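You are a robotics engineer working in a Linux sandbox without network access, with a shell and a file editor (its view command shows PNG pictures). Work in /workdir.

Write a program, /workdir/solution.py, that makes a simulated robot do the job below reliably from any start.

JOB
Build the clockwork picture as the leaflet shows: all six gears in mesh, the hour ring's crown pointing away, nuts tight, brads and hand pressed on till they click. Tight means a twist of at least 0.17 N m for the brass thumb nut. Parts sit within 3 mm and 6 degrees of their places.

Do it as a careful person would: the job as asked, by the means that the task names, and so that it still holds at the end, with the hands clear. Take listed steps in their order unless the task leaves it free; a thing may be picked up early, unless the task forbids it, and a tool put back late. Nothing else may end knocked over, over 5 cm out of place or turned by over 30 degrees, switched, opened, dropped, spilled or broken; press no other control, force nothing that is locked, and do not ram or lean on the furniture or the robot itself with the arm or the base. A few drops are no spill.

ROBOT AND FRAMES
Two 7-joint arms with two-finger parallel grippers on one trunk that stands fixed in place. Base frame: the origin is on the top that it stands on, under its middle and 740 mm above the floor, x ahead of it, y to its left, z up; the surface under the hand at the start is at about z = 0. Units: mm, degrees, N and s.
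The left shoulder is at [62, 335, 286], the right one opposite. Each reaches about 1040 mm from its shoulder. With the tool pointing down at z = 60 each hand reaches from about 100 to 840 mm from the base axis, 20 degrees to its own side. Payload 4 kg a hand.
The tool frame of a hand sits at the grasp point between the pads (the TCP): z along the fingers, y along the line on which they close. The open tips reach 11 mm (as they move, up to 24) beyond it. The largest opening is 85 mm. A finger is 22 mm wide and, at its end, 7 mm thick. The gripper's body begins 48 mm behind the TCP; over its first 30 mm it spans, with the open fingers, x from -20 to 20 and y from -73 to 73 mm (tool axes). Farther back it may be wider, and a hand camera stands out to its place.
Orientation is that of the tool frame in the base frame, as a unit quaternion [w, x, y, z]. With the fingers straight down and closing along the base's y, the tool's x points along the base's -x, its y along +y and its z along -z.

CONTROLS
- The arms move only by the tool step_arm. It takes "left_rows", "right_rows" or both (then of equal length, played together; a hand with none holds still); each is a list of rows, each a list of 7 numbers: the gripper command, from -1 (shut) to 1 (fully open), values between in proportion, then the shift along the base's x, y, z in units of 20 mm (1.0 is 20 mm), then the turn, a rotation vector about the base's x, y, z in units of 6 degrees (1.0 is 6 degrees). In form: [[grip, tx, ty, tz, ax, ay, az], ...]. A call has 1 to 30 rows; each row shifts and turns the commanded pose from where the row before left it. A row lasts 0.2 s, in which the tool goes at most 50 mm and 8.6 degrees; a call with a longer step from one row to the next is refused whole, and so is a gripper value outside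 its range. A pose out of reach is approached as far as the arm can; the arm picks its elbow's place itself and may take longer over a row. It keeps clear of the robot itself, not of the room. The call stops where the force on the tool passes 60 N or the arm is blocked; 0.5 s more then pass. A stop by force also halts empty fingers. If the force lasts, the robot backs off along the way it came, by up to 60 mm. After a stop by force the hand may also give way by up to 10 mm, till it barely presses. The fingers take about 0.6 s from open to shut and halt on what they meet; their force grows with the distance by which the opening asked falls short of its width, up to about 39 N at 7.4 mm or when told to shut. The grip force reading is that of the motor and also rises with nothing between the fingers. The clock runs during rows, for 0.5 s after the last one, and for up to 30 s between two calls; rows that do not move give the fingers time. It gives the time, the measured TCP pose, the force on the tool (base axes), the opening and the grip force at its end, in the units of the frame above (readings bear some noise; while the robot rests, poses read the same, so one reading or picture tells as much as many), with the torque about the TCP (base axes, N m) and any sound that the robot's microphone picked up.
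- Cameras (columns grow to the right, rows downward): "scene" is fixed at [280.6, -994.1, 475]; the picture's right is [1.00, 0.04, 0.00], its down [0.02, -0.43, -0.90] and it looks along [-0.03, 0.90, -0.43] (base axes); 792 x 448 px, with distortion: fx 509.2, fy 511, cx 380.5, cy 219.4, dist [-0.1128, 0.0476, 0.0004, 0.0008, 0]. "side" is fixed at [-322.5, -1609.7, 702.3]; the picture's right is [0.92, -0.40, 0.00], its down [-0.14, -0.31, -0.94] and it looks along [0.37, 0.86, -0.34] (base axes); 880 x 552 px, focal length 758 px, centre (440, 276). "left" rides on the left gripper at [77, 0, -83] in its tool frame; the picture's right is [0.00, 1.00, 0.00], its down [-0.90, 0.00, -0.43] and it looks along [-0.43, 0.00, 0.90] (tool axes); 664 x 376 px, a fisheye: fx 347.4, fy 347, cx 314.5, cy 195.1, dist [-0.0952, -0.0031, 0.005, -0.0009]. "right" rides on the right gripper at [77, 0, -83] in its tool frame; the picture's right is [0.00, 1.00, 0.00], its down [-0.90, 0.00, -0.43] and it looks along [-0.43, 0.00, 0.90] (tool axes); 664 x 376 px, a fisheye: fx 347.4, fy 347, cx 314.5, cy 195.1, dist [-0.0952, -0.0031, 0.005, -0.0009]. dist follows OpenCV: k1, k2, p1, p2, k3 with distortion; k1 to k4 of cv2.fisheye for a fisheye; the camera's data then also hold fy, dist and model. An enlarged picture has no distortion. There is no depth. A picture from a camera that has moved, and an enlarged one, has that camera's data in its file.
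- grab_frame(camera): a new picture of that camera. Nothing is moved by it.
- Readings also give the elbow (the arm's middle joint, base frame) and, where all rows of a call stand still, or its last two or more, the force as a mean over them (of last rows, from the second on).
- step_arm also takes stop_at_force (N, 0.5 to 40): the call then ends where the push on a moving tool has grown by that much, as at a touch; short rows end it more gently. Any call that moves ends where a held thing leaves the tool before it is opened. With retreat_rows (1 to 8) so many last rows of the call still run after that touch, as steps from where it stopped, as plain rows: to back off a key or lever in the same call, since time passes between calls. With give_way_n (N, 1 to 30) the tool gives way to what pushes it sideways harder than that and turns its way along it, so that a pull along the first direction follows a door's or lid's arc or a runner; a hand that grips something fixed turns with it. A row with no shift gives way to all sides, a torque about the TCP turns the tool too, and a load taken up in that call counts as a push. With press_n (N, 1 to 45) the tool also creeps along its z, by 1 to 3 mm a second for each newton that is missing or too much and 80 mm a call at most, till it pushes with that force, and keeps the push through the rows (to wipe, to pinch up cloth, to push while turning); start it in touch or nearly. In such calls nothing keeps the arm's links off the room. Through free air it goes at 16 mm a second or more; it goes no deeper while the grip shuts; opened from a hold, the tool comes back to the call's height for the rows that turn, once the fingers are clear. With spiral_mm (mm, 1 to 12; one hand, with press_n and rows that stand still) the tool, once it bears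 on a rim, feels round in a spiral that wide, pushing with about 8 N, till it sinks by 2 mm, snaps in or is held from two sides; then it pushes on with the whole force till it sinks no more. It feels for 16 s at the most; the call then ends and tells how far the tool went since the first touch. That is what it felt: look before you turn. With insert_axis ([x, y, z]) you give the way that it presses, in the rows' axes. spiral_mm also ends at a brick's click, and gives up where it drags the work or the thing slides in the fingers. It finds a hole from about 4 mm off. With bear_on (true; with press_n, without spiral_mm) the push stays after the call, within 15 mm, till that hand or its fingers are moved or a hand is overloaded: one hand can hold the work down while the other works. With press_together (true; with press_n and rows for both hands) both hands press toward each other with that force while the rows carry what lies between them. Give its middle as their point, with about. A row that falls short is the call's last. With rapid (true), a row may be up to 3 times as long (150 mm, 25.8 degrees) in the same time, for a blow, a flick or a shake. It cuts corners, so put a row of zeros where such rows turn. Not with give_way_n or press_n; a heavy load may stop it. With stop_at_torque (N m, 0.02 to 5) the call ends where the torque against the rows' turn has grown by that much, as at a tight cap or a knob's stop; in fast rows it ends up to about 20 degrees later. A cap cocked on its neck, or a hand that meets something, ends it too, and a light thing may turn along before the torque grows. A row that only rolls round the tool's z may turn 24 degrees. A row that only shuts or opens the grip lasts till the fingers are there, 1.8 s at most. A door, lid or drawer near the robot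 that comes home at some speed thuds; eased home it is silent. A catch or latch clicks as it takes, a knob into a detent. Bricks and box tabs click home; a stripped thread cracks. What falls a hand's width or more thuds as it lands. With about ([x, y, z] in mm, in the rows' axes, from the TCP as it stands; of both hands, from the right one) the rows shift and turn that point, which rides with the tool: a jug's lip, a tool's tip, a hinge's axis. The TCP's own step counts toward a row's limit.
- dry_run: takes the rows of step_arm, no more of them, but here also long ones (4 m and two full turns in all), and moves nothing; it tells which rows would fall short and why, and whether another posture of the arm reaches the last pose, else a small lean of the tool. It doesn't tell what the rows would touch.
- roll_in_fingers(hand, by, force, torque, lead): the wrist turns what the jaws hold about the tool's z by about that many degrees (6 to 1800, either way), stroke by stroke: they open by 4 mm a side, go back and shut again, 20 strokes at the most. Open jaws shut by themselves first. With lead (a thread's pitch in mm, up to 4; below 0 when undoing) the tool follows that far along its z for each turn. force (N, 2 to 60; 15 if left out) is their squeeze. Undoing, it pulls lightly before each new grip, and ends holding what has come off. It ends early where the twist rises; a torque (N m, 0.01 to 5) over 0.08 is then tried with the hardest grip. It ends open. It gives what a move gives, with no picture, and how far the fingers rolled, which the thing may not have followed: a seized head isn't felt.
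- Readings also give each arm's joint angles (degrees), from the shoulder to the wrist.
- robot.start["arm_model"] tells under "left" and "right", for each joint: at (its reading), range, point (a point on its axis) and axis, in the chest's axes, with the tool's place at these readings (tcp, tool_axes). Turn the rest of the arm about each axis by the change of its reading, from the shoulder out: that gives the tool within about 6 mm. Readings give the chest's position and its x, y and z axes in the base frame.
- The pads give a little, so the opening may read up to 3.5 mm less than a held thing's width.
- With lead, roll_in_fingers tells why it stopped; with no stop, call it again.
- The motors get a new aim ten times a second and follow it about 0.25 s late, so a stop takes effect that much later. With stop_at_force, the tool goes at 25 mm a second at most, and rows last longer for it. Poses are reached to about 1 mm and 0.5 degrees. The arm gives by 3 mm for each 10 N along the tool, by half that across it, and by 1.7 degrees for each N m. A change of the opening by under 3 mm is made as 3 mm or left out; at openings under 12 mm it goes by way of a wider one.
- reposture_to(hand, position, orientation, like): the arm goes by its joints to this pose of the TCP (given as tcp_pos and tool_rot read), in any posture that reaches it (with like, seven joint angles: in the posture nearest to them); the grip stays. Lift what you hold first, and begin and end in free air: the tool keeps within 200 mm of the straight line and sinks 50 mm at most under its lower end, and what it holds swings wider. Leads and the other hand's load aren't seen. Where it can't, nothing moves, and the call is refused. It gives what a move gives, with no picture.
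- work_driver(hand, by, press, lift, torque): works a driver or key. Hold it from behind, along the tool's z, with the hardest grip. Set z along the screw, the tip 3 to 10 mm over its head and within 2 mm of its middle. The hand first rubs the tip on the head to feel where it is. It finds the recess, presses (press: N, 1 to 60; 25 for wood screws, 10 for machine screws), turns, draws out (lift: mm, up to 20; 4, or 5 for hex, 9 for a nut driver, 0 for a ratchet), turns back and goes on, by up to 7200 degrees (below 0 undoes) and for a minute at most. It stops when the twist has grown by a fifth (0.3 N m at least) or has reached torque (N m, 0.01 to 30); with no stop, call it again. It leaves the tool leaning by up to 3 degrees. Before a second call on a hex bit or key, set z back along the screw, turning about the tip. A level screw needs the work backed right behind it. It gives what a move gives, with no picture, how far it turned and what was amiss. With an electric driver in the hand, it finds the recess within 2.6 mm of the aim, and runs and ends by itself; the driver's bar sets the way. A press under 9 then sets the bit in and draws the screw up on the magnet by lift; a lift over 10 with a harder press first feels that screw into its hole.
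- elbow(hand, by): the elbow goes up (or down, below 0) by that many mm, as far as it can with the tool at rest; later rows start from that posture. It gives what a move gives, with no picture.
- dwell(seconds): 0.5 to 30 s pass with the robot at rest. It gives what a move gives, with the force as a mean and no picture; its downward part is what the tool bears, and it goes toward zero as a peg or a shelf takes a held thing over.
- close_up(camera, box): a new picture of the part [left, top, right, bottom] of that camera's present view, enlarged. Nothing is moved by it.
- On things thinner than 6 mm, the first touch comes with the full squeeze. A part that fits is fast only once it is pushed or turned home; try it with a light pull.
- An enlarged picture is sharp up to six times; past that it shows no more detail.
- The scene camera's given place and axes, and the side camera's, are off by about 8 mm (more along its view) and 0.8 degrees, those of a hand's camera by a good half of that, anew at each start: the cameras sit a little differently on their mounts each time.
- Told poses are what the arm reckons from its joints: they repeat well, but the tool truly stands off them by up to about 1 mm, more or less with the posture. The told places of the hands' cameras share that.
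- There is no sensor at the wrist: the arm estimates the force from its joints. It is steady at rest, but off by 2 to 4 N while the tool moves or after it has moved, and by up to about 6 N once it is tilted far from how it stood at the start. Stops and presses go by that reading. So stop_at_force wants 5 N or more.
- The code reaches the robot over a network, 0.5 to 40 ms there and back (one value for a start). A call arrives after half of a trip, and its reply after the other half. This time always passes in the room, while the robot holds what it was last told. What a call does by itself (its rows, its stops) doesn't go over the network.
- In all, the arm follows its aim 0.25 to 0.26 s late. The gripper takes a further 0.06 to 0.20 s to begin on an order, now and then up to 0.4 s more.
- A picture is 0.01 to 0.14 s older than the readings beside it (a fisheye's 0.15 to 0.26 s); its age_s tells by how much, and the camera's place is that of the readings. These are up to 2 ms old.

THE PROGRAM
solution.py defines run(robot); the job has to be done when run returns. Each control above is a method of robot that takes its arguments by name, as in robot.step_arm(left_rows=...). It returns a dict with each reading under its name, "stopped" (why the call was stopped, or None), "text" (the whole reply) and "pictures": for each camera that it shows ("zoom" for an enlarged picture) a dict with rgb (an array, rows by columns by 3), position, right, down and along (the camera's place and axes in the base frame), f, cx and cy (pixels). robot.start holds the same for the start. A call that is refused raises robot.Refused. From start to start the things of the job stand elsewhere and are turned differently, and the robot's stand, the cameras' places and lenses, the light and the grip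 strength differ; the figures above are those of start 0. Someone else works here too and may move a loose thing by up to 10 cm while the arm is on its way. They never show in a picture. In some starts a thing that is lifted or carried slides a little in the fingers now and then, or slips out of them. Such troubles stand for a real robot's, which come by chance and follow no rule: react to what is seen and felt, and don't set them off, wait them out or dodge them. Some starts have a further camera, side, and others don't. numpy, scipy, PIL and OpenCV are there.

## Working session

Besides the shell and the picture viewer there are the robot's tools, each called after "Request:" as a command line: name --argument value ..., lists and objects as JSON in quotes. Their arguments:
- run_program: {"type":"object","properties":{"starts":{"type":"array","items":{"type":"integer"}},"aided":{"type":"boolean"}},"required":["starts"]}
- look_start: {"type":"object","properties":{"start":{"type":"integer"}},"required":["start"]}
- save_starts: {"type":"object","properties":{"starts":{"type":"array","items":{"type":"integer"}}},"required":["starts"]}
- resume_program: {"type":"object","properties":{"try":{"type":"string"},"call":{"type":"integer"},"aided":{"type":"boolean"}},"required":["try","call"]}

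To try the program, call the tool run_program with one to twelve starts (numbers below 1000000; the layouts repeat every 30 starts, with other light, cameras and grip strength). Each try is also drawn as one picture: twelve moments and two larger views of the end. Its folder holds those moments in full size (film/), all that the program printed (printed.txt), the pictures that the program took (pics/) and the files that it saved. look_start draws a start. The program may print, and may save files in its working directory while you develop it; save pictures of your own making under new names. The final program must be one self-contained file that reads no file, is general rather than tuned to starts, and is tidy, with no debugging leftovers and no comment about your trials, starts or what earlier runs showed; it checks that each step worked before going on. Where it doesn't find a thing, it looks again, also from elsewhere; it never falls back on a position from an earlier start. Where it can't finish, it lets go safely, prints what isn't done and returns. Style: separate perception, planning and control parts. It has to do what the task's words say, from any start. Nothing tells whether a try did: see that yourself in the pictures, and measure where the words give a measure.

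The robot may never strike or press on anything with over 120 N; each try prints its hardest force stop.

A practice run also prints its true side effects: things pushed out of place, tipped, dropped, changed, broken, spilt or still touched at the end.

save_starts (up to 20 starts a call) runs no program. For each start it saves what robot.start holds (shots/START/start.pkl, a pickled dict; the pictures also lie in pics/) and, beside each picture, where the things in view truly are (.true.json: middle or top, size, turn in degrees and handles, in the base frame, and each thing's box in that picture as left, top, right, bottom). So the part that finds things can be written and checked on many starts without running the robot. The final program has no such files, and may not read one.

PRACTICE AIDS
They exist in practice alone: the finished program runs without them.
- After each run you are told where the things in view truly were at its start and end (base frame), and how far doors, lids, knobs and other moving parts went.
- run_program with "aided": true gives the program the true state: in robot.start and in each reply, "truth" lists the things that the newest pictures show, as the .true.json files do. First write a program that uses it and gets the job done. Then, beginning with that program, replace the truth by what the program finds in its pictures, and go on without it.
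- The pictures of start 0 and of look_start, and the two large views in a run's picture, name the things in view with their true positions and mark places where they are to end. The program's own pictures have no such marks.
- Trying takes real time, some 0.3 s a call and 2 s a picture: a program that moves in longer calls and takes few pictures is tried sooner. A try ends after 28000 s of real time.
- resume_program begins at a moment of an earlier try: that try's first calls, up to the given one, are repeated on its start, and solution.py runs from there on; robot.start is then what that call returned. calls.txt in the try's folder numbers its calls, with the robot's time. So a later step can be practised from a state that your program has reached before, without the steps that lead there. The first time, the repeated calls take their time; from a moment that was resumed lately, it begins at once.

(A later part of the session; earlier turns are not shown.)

Request:
run_program --starts '[1011,1019,1012,1020,1021,1023,1027,1028,1035,1037]'

```text
start 1011: the program ran to its end; ended at 1405 s after 521 calls; force stops 0; side effects: none; picture: runs/061_start1011/film.png
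truly, at the start (base frame, mm): largest brass gear middle [220.0, 369.0, 14.0], turned -60.0 degrees; large pewter gear middle [302.0, -84.0, 7.0], turned -163.0 degrees; smallest copper gear middle [748.0, 411.0, 7.0], turned -20.0 degrees; medium brass gear middle [86.0, 201.0, 7.0], turned -136.0 degrees; small pewter gear middle [-8.0, 101.0, 7.0], turned 92.0 degrees; broad copper gear middle [187.0, 98.0, 7.0], turned -113.0 degrees; copper spacer middle [333.0, 448.0, 7.0], turned -145.0 degrees; copper spacer middle [274.0, 469.0, 7.0], turned 126.0 degrees; hour ring middle [542.0, 450.0, 12.0], turned -45.0 degrees; enamel brad middle [153.0, -79.0, 6.0], turned 24.0 degrees; enamel brad middle [59.0, -153.0, 6.0], turned 143.0 degrees; enamel brad middle [127.0, 152.0, 6.0], turned -75.0 degrees; enamel brad middle [60.0, 44.0, 6.0], turned -2.0 degrees; enamel brad middle [653.0, 503.0, 6.0], turned -114.0 degrees; brass thumb nut middle [278.0, 298.0, 7.0], turned 137.0 degrees; brass thumb nut middle [412.0, 578.0, 7.0], turned 32.0 degrees
truly, at the end (base frame, mm): largest brass gear middle [415.0, 253.0, 34.0], turned 111.0 degrees; large pewter gear middle [384.0, 204.0, 27.0], turned -153.0 degrees; smallest copper gear middle [342.0, 211.0, 27.0], turned 14.0 degrees; medium brass gear middle [309.0, 193.0, 27.0], turned -49.0 degrees; small pewter gear middle [328.0, 158.0, 27.0], turned 113.0 degrees; broad copper gear middle [322.0, 115.0, 27.0], turned -19.0 degrees; copper spacer middle [453.0, 215.0, 25.0], turned -126.0 degrees; copper spacer middle [377.0, 291.0, 25.0], turned 146.0 degrees; hour ring middle [420.0, 248.0, 34.0], turned -135.0 degrees; enamel brad middle [383.0, 204.0, 40.0], turned 165.0 degrees; enamel brad middle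 [341.0, 212.0, 40.0], turned -60.0 degrees; enamel brad middle [309.0, 193.0, 40.0], turned 165.0 degrees; enamel brad middle [322.0, 115.0, 40.0], turned -75.0 degrees; enamel brad middle [327.0, 158.0, 40.0], turned -165.0 degrees; brass thumb nut middle [377.0, 290.0, 44.0], turned 167.0 degrees; brass thumb nut middle [452.0, 215.0, 44.0], turned 78.0 degrees
The clockwork picture is built.

start 1019: the program ran to its end; ended at 2045 s after 792 calls; force stops 0; side effects: none; picture: runs/061_start1019/film.png
truly, at the start (base frame, mm): largest brass gear middle [225.0, -42.0, 14.0], turned -152.0 degrees; large pewter gear middle [421.0, -642.0, 7.0], turned -178.0 degrees; smallest copper gear middle [42.0, 71.0, 7.0], turned -50.0 degrees; medium brass gear middle [556.0, -748.0, 7.0], turned 48.0 degrees; small pewter gear middle [797.0, -318.0, 7.0], turned 149.0 degrees; broad copper gear middle [254.0, -402.0, 7.0], turned -115.0 degrees; copper spacer middle [228.0, -289.0, 7.0], turned -10.0 degrees; copper spacer middle [247.0, -138.0, 7.0], turned 5.0 degrees; hour ring middle [116.0, -94.0, 12.0], turned 45.0 degrees; enamel brad middle [553.0, -284.0, 6.0], turned -17.0 degrees; enamel brad middle [320.0, -494.0, 6.0], turned -174.0 degrees; enamel brad middle [502.0, -506.0, 6.0], turned -19.0 degrees; enamel brad middle [659.0, -382.0, 6.0], turned -56.0 degrees; enamel brad middle [129.0, 23.0, 6.0], turned 166.0 degrees; brass thumb nut middle [197.0, 125.0, 7.0], turned 168.0 degrees; brass thumb nut middle [142.0, 72.0, 7.0], turned -156.0 degrees
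truly, at the end (base frame, mm): largest brass gear middle [314.0, -221.0, 34.0], turned -24.0 degrees; large pewter gear middle [362.0, -253.0, 27.0], turned -14.0 degrees; smallest copper gear middle [355.0, -295.0, 27.0], turned -56.0 degrees; medium brass gear middle [373.0, -327.0, 27.0], turned 78.0 degrees; small pewter gear middle [409.0, -309.0, 27.0], turned -108.0 degrees; broad copper gear middle [451.0, -314.0, 27.0], turned -10.0 degrees; copper spacer middle [276.0, -259.0, 25.0], turned 21.0 degrees; copper spacer middle [351.0, -184.0, 25.0], turned -100.0 degrees; hour ring middle [318.0, -216.0, 34.0], turned -45.0 degrees; enamel brad middle [373.0, -327.0, 40.0], turned 60.0 degrees; enamel brad middle [362.0, -253.0, 40.0], turned 120.0 degrees; enamel brad middle [355.0, -295.0, 40.0], turned 150.0 degrees; enamel brad middle [409.0, -309.0, 40.0], turned 60.0 degrees; enamel brad middle [451.0, -314.0, 40.0], turned 13.0 degrees; brass thumb nut middle [52.0, -210.0, 7.0], turned 67.0 degrees; brass thumb nut middle [351.0, -184.0, 44.0], turned -104.0 degrees
Setback: the right arm did not get there: stopped in row 10 (right hand): the held thing left the tool; the commanded pose is now the measured one
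Setback: the right arm did not get there: stopped in row 5 (right hand): the held thing left the tool; the commanded pose is now the measured one
Setback: the right arm did not get there: stopped in row 11 (right hand): the held thing left the tool; the commanded pose is now the measured one
Setback: the left arm did not get there: stopped in row 6 (left hand): the held thing left the tool; the commanded pose is now the measured one
Setback: the right arm did not get there: stopped in row 6 (right hand): the held thing left the tool; the commanded pose is now the measured one
Setback: no brass thumb nut is to be seen
Setback: no brass thumb nut is to be seen
Setback: no brass thumb nut is to be seen
Setback: something unseen is in the way
Setback: something unseen is in the way
Setback: something unseen is in the way
Setback: something unseen is in the way
Setback: something unseen is in the way
Giving up: could not fit the brass thumb nut
Not done: brass thumb nut, clock hand

start 1012: the program ran to its end; ended at 1379 s after 511 calls; force stops 0; side effects: none; picture: runs/061_start1012/film.png
truly, at the start (base frame, mm): largest brass gear middle [472.0, 148.0, 14.0], turned -15.0 degrees; large pewter gear middle [249.0, -419.0, 7.0], turned 132.0 degrees; smallest copper gear middle [400.0, 274.0, 7.0], turned -151.0 degrees; medium brass gear middle [215.0, -226.0, 7.0], turned 176.0 degrees; small pewter gear middle [94.0, -72.0, 7.0], turned -98.0 degrees; broad copper gear middle [270.0, -307.0, 7.0], turned 14.0 degrees; copper spacer middle [211.0, 128.0, 7.0], turned -124.0 degrees; copper spacer middle [247.0, 119.0, 7.0], turned 6.0 degrees; hour ring middle [223.0, 253.0, 12.0], turned 6.0 degrees; enamel brad middle [158.0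, -192.0, 6.0], turned -159.0 degrees; enamel brad middle [-6.0, -282.0, 6.0], turned -3.0 degrees; enamel brad middle [43.0, -131.0, 6.0], turned 162.0 degrees; enamel brad middle [146.0, -13.0, 6.0], turned -51.0 degrees; enamel brad middle [395.0, 34.0, 6.0], turned -175.0 degrees; brass thumb nut middle [343.0, 128.0, 7.0], turned -76.0 degrees; brass thumb nut middle [93.0, 196.0, 7.0], turned -8.0 degrees
truly, at the end (base frame, mm): largest brass gear middle [265.0, 23.0, 34.0], turned 44.0 degrees; large pewter gear middle [278.0, -34.0, 27.0], turned 99.0 degrees; smallest copper gear middle [242.0, -59.0, 27.0], turned -137.0 degrees; medium brass gear middle [233.0, -94.0, 27.0], turned -145.0 degrees; small pewter gear middle [271.0, -107.0, 27.0], turned -66.0 degrees; broad copper gear middle [297.0, -141.0, 27.0], turned 60.0 degrees; copper spacer middle [318.0, 22.0, 25.0], turned -78.0 degrees; copper spacer middle [213.0, 23.0, 25.0], turned -69.0 degrees; hour ring middle [272.0, 23.0, 34.0], turned -90.0 degrees; enamel brad middle [233.0, -94.0, 40.0], turned -60.0 degrees; enamel brad middle [297.0, -140.0, 40.0], turned 165.0 degrees; enamel brad middle [242.0, -59.0, 40.0], turned 75.0 degrees; enamel brad middle [271.0, -107.0, 40.0], turned 30.0 degrees; enamel brad middle [278.0, -34.0, 40.0], turned -75.0 degrees; brass thumb nut middle [319.0, 23.0, 44.0], turned -13.0 degrees; brass thumb nut middle [213.0, 23.0, 44.0], turned 73.0 degrees
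Setback: the fingers missed the large pewter gear
Setback: the large pewter gear was not where it had been
The clockwork picture is built.

start 1020: the program ran to its end; ended at 1385 s after 499 calls; force stops 0; side effects: none; picture: runs/061_start1020/film.png
truly, at the start (base frame, mm): largest brass gear middle [491.0, 263.0, 14.0], turned -48.0 degrees; large pewter gear middle [414.0, -395.0, 7.0], turned -113.0 degrees; smallest copper gear middle [270.0, 344.0, 7.0], turned -70.0 degrees; medium brass gear middle [321.0, -429.0, 7.0], turned -7.0 degrees; small pewter gear middle [483.0, -475.0, 7.0], turned -10.0 degrees; broad copper gear middle [124.0, -430.0, 7.0], turned -154.0 degrees; copper spacer middle [365.0, 150.0, 7.0], turned -83.0 degrees; copper spacer middle [390.0, 238.0, 7.0], turned -120.0 degrees; hour ring middle [268.0, 202.0, 12.0], turned -1.0 degrees; enamel brad middle [243.0, -365.0, 6.0], turned -154.0 degrees; enamel brad middle [107.0, -207.0, 6.0], turned -25.0 degrees; enamel brad middle [300.0, -287.0, 6.0], turned -11.0 degrees; enamel brad middle [195.0, -236.0, 6.0], turned -177.0 degrees; enamel brad middle [419.0, 89.0, 6.0], turned -128.0 degrees; brass thumb nut middle [154.0, -18.0, 7.0], turned -128.0 degrees; brass thumb nut middle [128.0, 163.0, 7.0], turned 22.0 degrees
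truly, at the end (base frame, mm): largest brass gear middle [314.0, -28.0, 34.0], turned -83.0 degrees; large pewter gear middle [327.0, -85.0, 27.0], turned 59.0 degrees; smallest copper gear middle [292.0, -110.0, 27.0], turned 118.0 degrees; medium brass gear middle [283.0, -145.0, 27.0], turned 83.0 degrees; small pewter gear middle [320.0, -158.0, 27.0], turned 119.0 degrees; broad copper gear middle [347.0, -191.0, 27.0], turned -78.0 degrees; copper spacer middle [262.0, -28.0, 25.0], turned 53.0 degrees; copper spacer middle [367.0, -28.0, 25.0], turned 3.0 degrees; hour ring middle [321.0, -27.0, 34.0], turned -90.0 degrees; enamel brad middle [347.0, -191.0, 40.0], turned -45.0 degrees; enamel brad middle [292.0, -109.0, 40.0], turned -120.0 degrees; enamel brad middle [320.0, -157.0, 40.0], turned 105.0 degrees; enamel brad middle [282.0, -145.0, 40.0], turned 151.0 degrees; enamel brad middle [327.0, -85.0, 40.0], turned -44.0 degrees; brass thumb nut middle [367.0, -28.0, 44.0], turned -150.0 degrees; brass thumb nut middle [261.0, -28.0, 44.0], turned -106.0 degrees
The clockwork picture is built.

start 1021: the program ran to its end; ended at 1320 s after 485 calls; force stops 0; side effects: none; picture: runs/061_start1021/film.png
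truly, at the start (base frame, mm): largest brass gear middle [428.0, 315.0, 14.0], turned -140.0 degrees; large pewter gear middle [582.0, -130.0, 7.0], turned 47.0 degrees; smallest copper gear middle [279.0, 269.0, 7.0], turned -83.0 degrees; medium brass gear middle [389.0, -339.0, 7.0], turned -51.0 degrees; small pewter gear middle [256.0, -273.0, 7.0], turned 90.0 degrees; broad copper gear middle [327.0, -115.0, 7.0], turned -92.0 degrees; copper spacer middle [117.0, 224.0, 7.0], turned 29.0 degrees; copper spacer middle [421.0, 499.0, 7.0], turned 176.0 degrees; hour ring middle [257.0, 406.0, 12.0], turned -11.0 degrees; enamel brad middle [475.0, -15.0, 6.0], turned 158.0 degrees; enamel brad middle [228.0, -395.0, 6.0], turned -7.0 degrees; enamel brad middle [251.0, -109.0, 6.0], turned -120.0 degrees; enamel brad middle [224.0, -64.0, 6.0], turned -168.0 degrees; enamel brad middle [351.0, 404.0, 6.0], turned -13.0 degrees; brass thumb nut middle [126.0, 137.0, 7.0], turned -127.0 degrees; brass thumb nut middle [404.0, 425.0, 7.0], turned 59.0 degrees
truly, at the end (base frame, mm): largest brass gear middle [315.0, 173.0, 34.0], turned -159.0 degrees; large pewter gear middle [327.0, 116.0, 27.0], turned 141.0 degrees; smallest copper gear middle [292.0, 91.0, 27.0], turned -138.0 degrees; medium brass gear middle [282.0, 55.0, 27.0], turned -120.0 degrees; small pewter gear middle [321.0, 43.0, 27.0], turned -154.0 degrees; broad copper gear middle [347.0, 10.0, 27.0], turned 58.0 degrees; copper spacer middle [262.0, 173.0, 25.0], turned 47.0 degrees; copper spacer middle [368.0, 173.0, 25.0], turned -109.0 degrees; hour ring middle [322.0, 173.0, 34.0], turned -90.0 degrees; enamel brad middle [320.0, 43.0, 40.0], turned 30.0 degrees; enamel brad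 middle [347.0, 10.0, 40.0], turned -105.0 degrees; enamel brad middle [292.0, 91.0, 40.0], turned 45.0 degrees; enamel brad middle [327.0, 116.0, 40.0], turned 150.0 degrees; enamel brad middle [282.0, 56.0, 40.0], turned -15.0 degrees; brass thumb nut middle [262.0, 173.0, 44.0], turned 105.0 degrees; brass thumb nut middle [368.0, 173.0, 44.0], turned -3.0 degrees
The clockwork picture is built.

start 1023: the program ran to its end; ended at 1786 s after 791 calls; force stops 0; side effects: none; picture: runs/061_start1023/film.png
truly, at the start (base frame, mm): largest brass gear middle [360.0, 576.0, 14.0], turned -99.0 degrees; large pewter gear middle [208.0, -110.0, 7.0], turned -30.0 degrees; smallest copper gear middle [148.0, 310.0, 7.0], turned 157.0 degrees; medium brass gear middle [29.0, -151.0, 7.0], turned 118.0 degrees; small pewter gear middle [171.0, -280.0, 7.0], turned -78.0 degrees; broad copper gear middle [304.0, -103.0, 7.0], turned -27.0 degrees; copper spacer middle [278.0, 338.0, 7.0], turned -31.0 degrees; copper spacer middle [98.0, 402.0, 7.0], turned -4.0 degrees; hour ring middle [219.0, 451.0, 12.0], turned 2.0 degrees; enamel brad middle [279.0, -178.0, 6.0], turned -165.0 degrees; enamel brad middle [498.0, -51.0, 6.0], turned 175.0 degrees; enamel brad middle [46.0, -242.0, 6.0], turned -48.0 degrees; enamel brad middle [148.0, 22.0, 6.0], turned -15.0 degrees; enamel brad middle [325.0, 434.0, 6.0], turned 163.0 degrees; brass thumb nut middle [115.0, 137.0, 7.0], turned -94.0 degrees; brass thumb nut middle [390.0, 466.0, 7.0], turned -165.0 degrees
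truly, at the end (base frame, mm): largest brass gear middle [265.0, 223.0, 34.0], turned -108.0 degrees; large pewter gear middle [277.0, 166.0, 27.0], turned -14.0 degrees; smallest copper gear middle [242.0, 141.0, 27.0], turned -146.0 degrees; medium brass gear middle [233.0, 105.0, 27.0], turned 117.0 degrees; small pewter gear middle [270.0, 93.0, 27.0], turned -101.0 degrees; broad copper gear middle [297.0, 60.0, 27.0], turned 109.0 degrees; copper spacer middle [317.0, 222.0, 25.0], turned -168.0 degrees; copper spacer middle [212.0, 222.0, 25.0], turned -122.0 degrees; hour ring middle [271.0, 223.0, 34.0], turned -90.0 degrees; enamel brad middle [232.0, 106.0, 40.0], turned -45.0 degrees; enamel brad middle [270.0, 93.0, 40.0], turned 30.0 degrees; enamel brad middle [297.0, 60.0, 40.0], turned 15.0 degrees; enamel brad middle [277.0, 166.0, 40.0], turned 90.0 degrees; enamel brad middle [242.0, 141.0, 40.0], turned -90.0 degrees; brass thumb nut middle [212.0, 222.0, 44.0], turned 151.0 degrees; brass thumb nut middle [318.0, 223.0, 44.0], turned -104.0 degrees
Setback: no copper spacer is to be seen
Setback: no copper spacer is to be seen
The clockwork picture is built.

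start 1027: the program ran to its end; ended at 1381 s after 521 calls; force stops 0; side effects: none; picture: runs/061_start1027/film.png
truly, at the start (base frame, mm): largest brass gear middle [398.0, 126.0, 14.0], turned 49.0 degrees; large pewter gear middle [373.0, -683.0, 7.0], turned 83.0 degrees; smallest copper gear middle [602.0, 37.0, 7.0], turned 88.0 degrees; medium brass gear middle [250.0, -622.0, 7.0], turned 119.0 degrees; small pewter gear middle [488.0, -581.0, 7.0], turned -46.0 degrees; broad copper gear middle [276.0, -406.0, 7.0], turned 96.0 degrees; copper spacer middle [117.0, 9.0, 7.0], turned -137.0 degrees; copper spacer middle [117.0, -35.0, 7.0], turned 13.0 degrees; hour ring middle [265.0, 102.0, 12.0], turned 0.0 degrees; enamel brad middle [207.0, -293.0, 6.0], turned -171.0 degrees; enamel brad middle [151.0, -420.0, 6.0], turned -148.0 degrees; enamel brad middle [195.0, -553.0, 6.0], turned -131.0 degrees; enamel brad middle [542.0, -508.0, 6.0], turned -65.0 degrees; enamel brad middle [234.0, -22.0, 6.0], turned -105.0 degrees; brass thumb nut middle [389.0, -7.0, 7.0], turned 51.0 degrees; brass thumb nut middle [135.0, 202.0, 7.0], turned -14.0 degrees
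truly, at the end (base frame, mm): largest brass gear middle [315.0, -128.0, 34.0], turned -22.0 degrees; large pewter gear middle [328.0, -185.0, 27.0], turned -91.0 degrees; smallest copper gear middle [292.0, -210.0, 27.0], turned 98.0 degrees; medium brass gear middle [282.0, -245.0, 27.0], turned 173.0 degrees; small pewter gear middle [321.0, -258.0, 27.0], turned 43.0 degrees; broad copper gear middle [347.0, -291.0, 27.0], turned 89.0 degrees; copper spacer middle [262.0, -129.0, 25.0], turned -122.0 degrees; copper spacer middle [368.0, -128.0, 25.0], turned 59.0 degrees; hour ring middle [322.0, -129.0, 34.0], turned -90.0 degrees; enamel brad middle [292.0, -210.0, 40.0], turned 90.0 degrees; enamel brad middle [347.0, -292.0, 40.0], turned 135.0 degrees; enamel brad middle [320.0, -258.0, 40.0], turned -61.0 degrees; enamel brad middle [283.0, -245.0, 40.0], turned 45.0 degrees; enamel brad middle [327.0, -185.0, 40.0], turned 120.0 degrees; brass thumb nut middle [368.0, -129.0, 44.0], turned 150.0 degrees; brass thumb nut middle [262.0, -129.0, 44.0], turned -150.0 degrees
Setback: the fingers missed the small pewter gear
Setback: the small pewter gear was not where it had been
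The clockwork picture is built.

start 1028: the program ran to its end; ended at 1338 s after 491 calls; force stops 0; side effects: none; picture: runs/061_start1028/film.png
truly, at the start (base frame, mm): largest brass gear middle [461.0, 197.0, 14.0], turned 169.0 degrees; large pewter gear middle [79.0, -475.0, 7.0], turned 39.0 degrees; smallest copper gear middle [375.0, 76.0, 7.0], turned 8.0 degrees; medium brass gear middle [66.0, -174.0, 7.0], turned -175.0 degrees; small pewter gear middle [492.0, -380.0, 7.0], turned 39.0 degrees; broad copper gear middle [145.0, -181.0, 7.0], turned -174.0 degrees; copper spacer middle [463.0, -125.0, 7.0], turned 30.0 degrees; copper spacer middle [299.0, 94.0, 7.0], turned 91.0 degrees; hour ring middle [265.0, 202.0, 12.0], turned 0.0 degrees; enamel brad middle [393.0, -469.0, 6.0], turned -142.0 degrees; enamel brad middle [310.0, -380.0, 6.0], turned 11.0 degrees; enamel brad middle [279.0, -321.0, 6.0], turned 143.0 degrees; enamel brad middle [460.0, -544.0, 6.0], turned 89.0 degrees; enamel brad middle [437.0, 7.0, 6.0], turned -100.0 degrees; brass thumb nut middle [382.0, 214.0, 7.0], turned 58.0 degrees; brass thumb nut middle [161.0, 101.0, 7.0], turned -53.0 degrees
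truly, at the end (base frame, mm): largest brass gear middle [315.0, -28.0, 34.0], turned -138.0 degrees; large pewter gear middle [327.0, -85.0, 27.0], turned 156.0 degrees; smallest copper gear middle [292.0, -110.0, 27.0], turned 51.0 degrees; medium brass gear middle [282.0, -145.0, 27.0], turned -50.0 degrees; small pewter gear middle [321.0, -157.0, 27.0], turned 155.0 degrees; broad copper gear middle [347.0, -191.0, 27.0], turned -151.0 degrees; copper spacer middle [262.0, -28.0, 25.0], turned -101.0 degrees; copper spacer middle [368.0, -29.0, 25.0], turned 136.0 degrees; hour ring middle [321.0, -28.0, 34.0], turned -90.0 degrees; enamel brad middle [327.0, -85.0, 40.0], turned 46.0 degrees; enamel brad middle [347.0, -191.0, 40.0], turned -165.0 degrees; enamel brad middle [321.0, -157.0, 40.0], turned 30.0 degrees; enamel brad middle [292.0, -109.0, 40.0], turned -75.0 degrees; enamel brad middle [283.0, -145.0, 40.0], turned -14.0 degrees; brass thumb nut middle [368.0, -28.0, 44.0], turned 17.0 degrees; brass thumb nut middle [262.0, -28.0, 44.0], turned 31.0 degrees
The clockwork picture is built.

start 1035: the program ran to its end; ended at 1456 s after 552 calls; force stops 0; side effects: none; picture: runs/061_start1035/film.png
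truly, at the start (base frame, mm): largest brass gear middle [398.0, 213.0, 14.0], turned 107.0 degrees; large pewter gear middle [116.0, -465.0, 7.0], turned -59.0 degrees; smallest copper gear middle [501.0, 49.0, 7.0], turned 46.0 degrees; medium brass gear middle [251.0, -645.0, 7.0], turned -173.0 degrees; small pewter gear middle [532.0, -513.0, 7.0], turned 147.0 degrees; broad copper gear middle [379.0, -590.0, 7.0], turned 86.0 degrees; copper spacer middle [157.0, -149.0, 7.0], turned -89.0 degrees; copper spacer middle [146.0, -53.0, 7.0], turned 77.0 degrees; hour ring middle [265.0, 102.0, 12.0], turned 0.0 degrees; enamel brad middle [167.0, -592.0, 6.0], turned 137.0 degrees; enamel brad middle [312.0, -477.0, 6.0], turned 114.0 degrees; enamel brad middle [353.0, -522.0, 6.0], turned 159.0 degrees; enamel brad middle [189.0, -419.0, 6.0], turned -30.0 degrees; enamel brad middle [286.0, 225.0, 6.0], turned 157.0 degrees; brass thumb nut middle [208.0, -114.0, 7.0], turned -87.0 degrees; brass thumb nut middle [136.0, 146.0, 7.0], turned -97.0 degrees
truly, at the end (base frame, mm): largest brass gear middle [315.0, -127.0, 34.0], turned 139.0 degrees; large pewter gear middle [327.0, -184.0, 27.0], turned 31.0 degrees; smallest copper gear middle [292.0, -209.0, 27.0], turned 57.0 degrees; medium brass gear middle [282.0, -244.0, 27.0], turned 98.0 degrees; small pewter gear middle [320.0, -257.0, 27.0], turned -167.0 degrees; broad copper gear middle [347.0, -290.0, 27.0], turned 158.0 degrees; copper spacer middle [261.0, -127.0, 25.0], turned 48.0 degrees; copper spacer middle [367.0, -128.0, 25.0], turned -118.0 degrees; hour ring middle [321.0, -127.0, 34.0], turned -90.0 degrees; enamel brad middle [282.0, -244.0, 40.0], turned 0.0 degrees; enamel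 brad middle [291.0, -209.0, 40.0], turned 60.0 degrees; enamel brad middle [326.0, -184.0, 40.0], turned -15.0 degrees; enamel brad middle [346.0, -290.0, 40.0], turned 15.0 degrees; enamel brad middle [320.0, -257.0, 40.0], turned -150.0 degrees; brass thumb nut middle [261.0, -128.0, 44.0], turned -150.0 degrees; brass thumb nut middle [367.0, -127.0, 44.0], turned 87.0 degrees
Setback: the right arm did not get there: stopped in row 4 (right hand): the held thing left the tool; the commanded pose is now the measured one
Setback: the left arm did not get there: stopped in row 4 (left hand): the held thing left the tool; the commanded pose is now the measured one
The clockwork picture is built.

start 1037: the program ran to its end; ended at 1406 s after 533 calls; force stops 0; side effects: none; picture: runs/061_start1037/film.png
truly, at the start (base frame, mm): largest brass gear middle [281.0, 234.0, 14.0], turned -38.0 degrees; large pewter gear middle [1.0, -198.0, 7.0], turned -170.0 degrees; smallest copper gear middle [96.0, 452.0, 7.0], turned -85.0 degrees; medium brass gear middle [28.0, -95.0, 7.0], turned 154.0 degrees; small pewter gear middle [103.0, -428.0, 7.0], turned -163.0 degrees; broad copper gear middle [283.0, -199.0, 7.0], turned 162.0 degrees; copper spacer middle [186.0, 164.0, 7.0], turned 74.0 degrees; copper spacer middle [85.0, 186.0, 7.0], turned 40.0 degrees; hour ring middle [165.0, 302.0, 12.0], turned 0.0 degrees; enamel brad middle [83.0, -37.0, 6.0], turned -107.0 degrees; enamel brad middle [199.0, -209.0, 6.0], turned -159.0 degrees; enamel brad middle [330.0, 7.0, 6.0], turned 177.0 degrees; enamel brad middle [262.0, -414.0, 6.0], turned -172.0 degrees; enamel brad middle [408.0, 337.0, 6.0], turned -155.0 degrees;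 brass thumb nut middle [385.0, 288.0, 7.0], turned -36.0 degrees; brass thumb nut middle [35.0, 136.0, 7.0], turned 6.0 degrees
truly, at the end (base frame, mm): largest brass gear middle [215.0, 72.0, 34.0], turned -66.0 degrees; large pewter gear middle [228.0, 16.0, 27.0], turned -101.0 degrees; smallest copper gear middle [193.0, -9.0, 27.0], turned -97.0 degrees; medium brass gear middle [183.0, -45.0, 27.0], turned -176.0 degrees; small pewter gear middle [221.0, -57.0, 27.0], turned -59.0 degrees; broad copper gear middle [247.0, -91.0, 27.0], turned -103.0 degrees; copper spacer middle [269.0, 72.0, 25.0], turned 0.0 degrees; copper spacer middle [163.0, 72.0, 25.0], turned -137.0 degrees; hour ring middle [222.0, 73.0, 34.0], turned -90.0 degrees; enamel brad middle [247.0, -91.0, 40.0], turned 15.0 degrees; enamel brad middle [183.0, -45.0, 40.0], turned 180.0 degrees; enamel brad middle [192.0, -9.0, 40.0], turned -105.0 degrees; enamel brad middle [221.0, -57.0, 40.0], turned -120.0 degrees; enamel brad middle [227.0, 16.0, 40.0], turned 45.0 degrees; brass thumb nut middle [268.0, 72.0, 44.0], turned 2.0 degrees; brass thumb nut middle [162.0, 72.0, 44.0], turned -133.0 degrees
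Setback: the left arm did not get there: stopped in row 5 (left hand): the held thing left the tool; the commanded pose is now the measured one
Setback: the left arm did not get there: stopped in row 14 (left hand): the held thing left the tool; the commanded pose is now the measured one
Setback: the right arm did not get there: stopped in row 11 (right hand): the held thing left the tool; the commanded pose is now the measured one
The clockwork picture is built.
```

```bash
cd /workdir; ls; ls runs | tail -15; wc -l src/*.py; cat runs/061_start1019/printed.txt | head -50
```

```text
dev
pics
runs
shots
solution.py
src
start0
060_start112
060_start119
060_start22
060_start52
060_start82
061_start1011
061_start1012
061_start1019
061_start1020
061_start1021
061_start1023
061_start1027
061_start1028
061_start1035
061_start1037
   119 src/a_geometry.py
   202 src/b_kit.py
   315 src/c_view.py
   187 src/d_scene.py
    83 src/e_reach.py
   443 src/f_plan.py
   168 src/g_control.py
   542 src/h_job.py
  2059 total
Setback: the right arm did not get there: stopped in row 10 (right hand): the held thing left the tool; the commanded pose is now the measured one
Setback: the right arm did not get there: stopped in row 5 (right hand): the held thing left the tool; the commanded pose is now the measured one
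Setback: the right arm did not get there: stopped in row 11 (right hand): the held thing left the tool; the commanded pose is now the measured one
Setback: the left arm did not get there: stopped in row 6 (left hand): the held thing left the tool; the commanded pose is now the measured one
Setback: the right arm did not get there: stopped in row 6 (right hand): the held thing left the tool; the commanded pose is now the measured one
Setback: no brass thumb nut is to be seen
Setback: no brass thumb nut is to be seen
Setback: no brass thumb nut is to be seen
Setback: something unseen is in the way
Setback: something unseen is in the way
Setback: something unseen is in the way
Setback: something unseen is in the way
Setback: something unseen is in the way
Giving up: could not fit the brass thumb nut
Not done: brass thumb nut, clock hand
```

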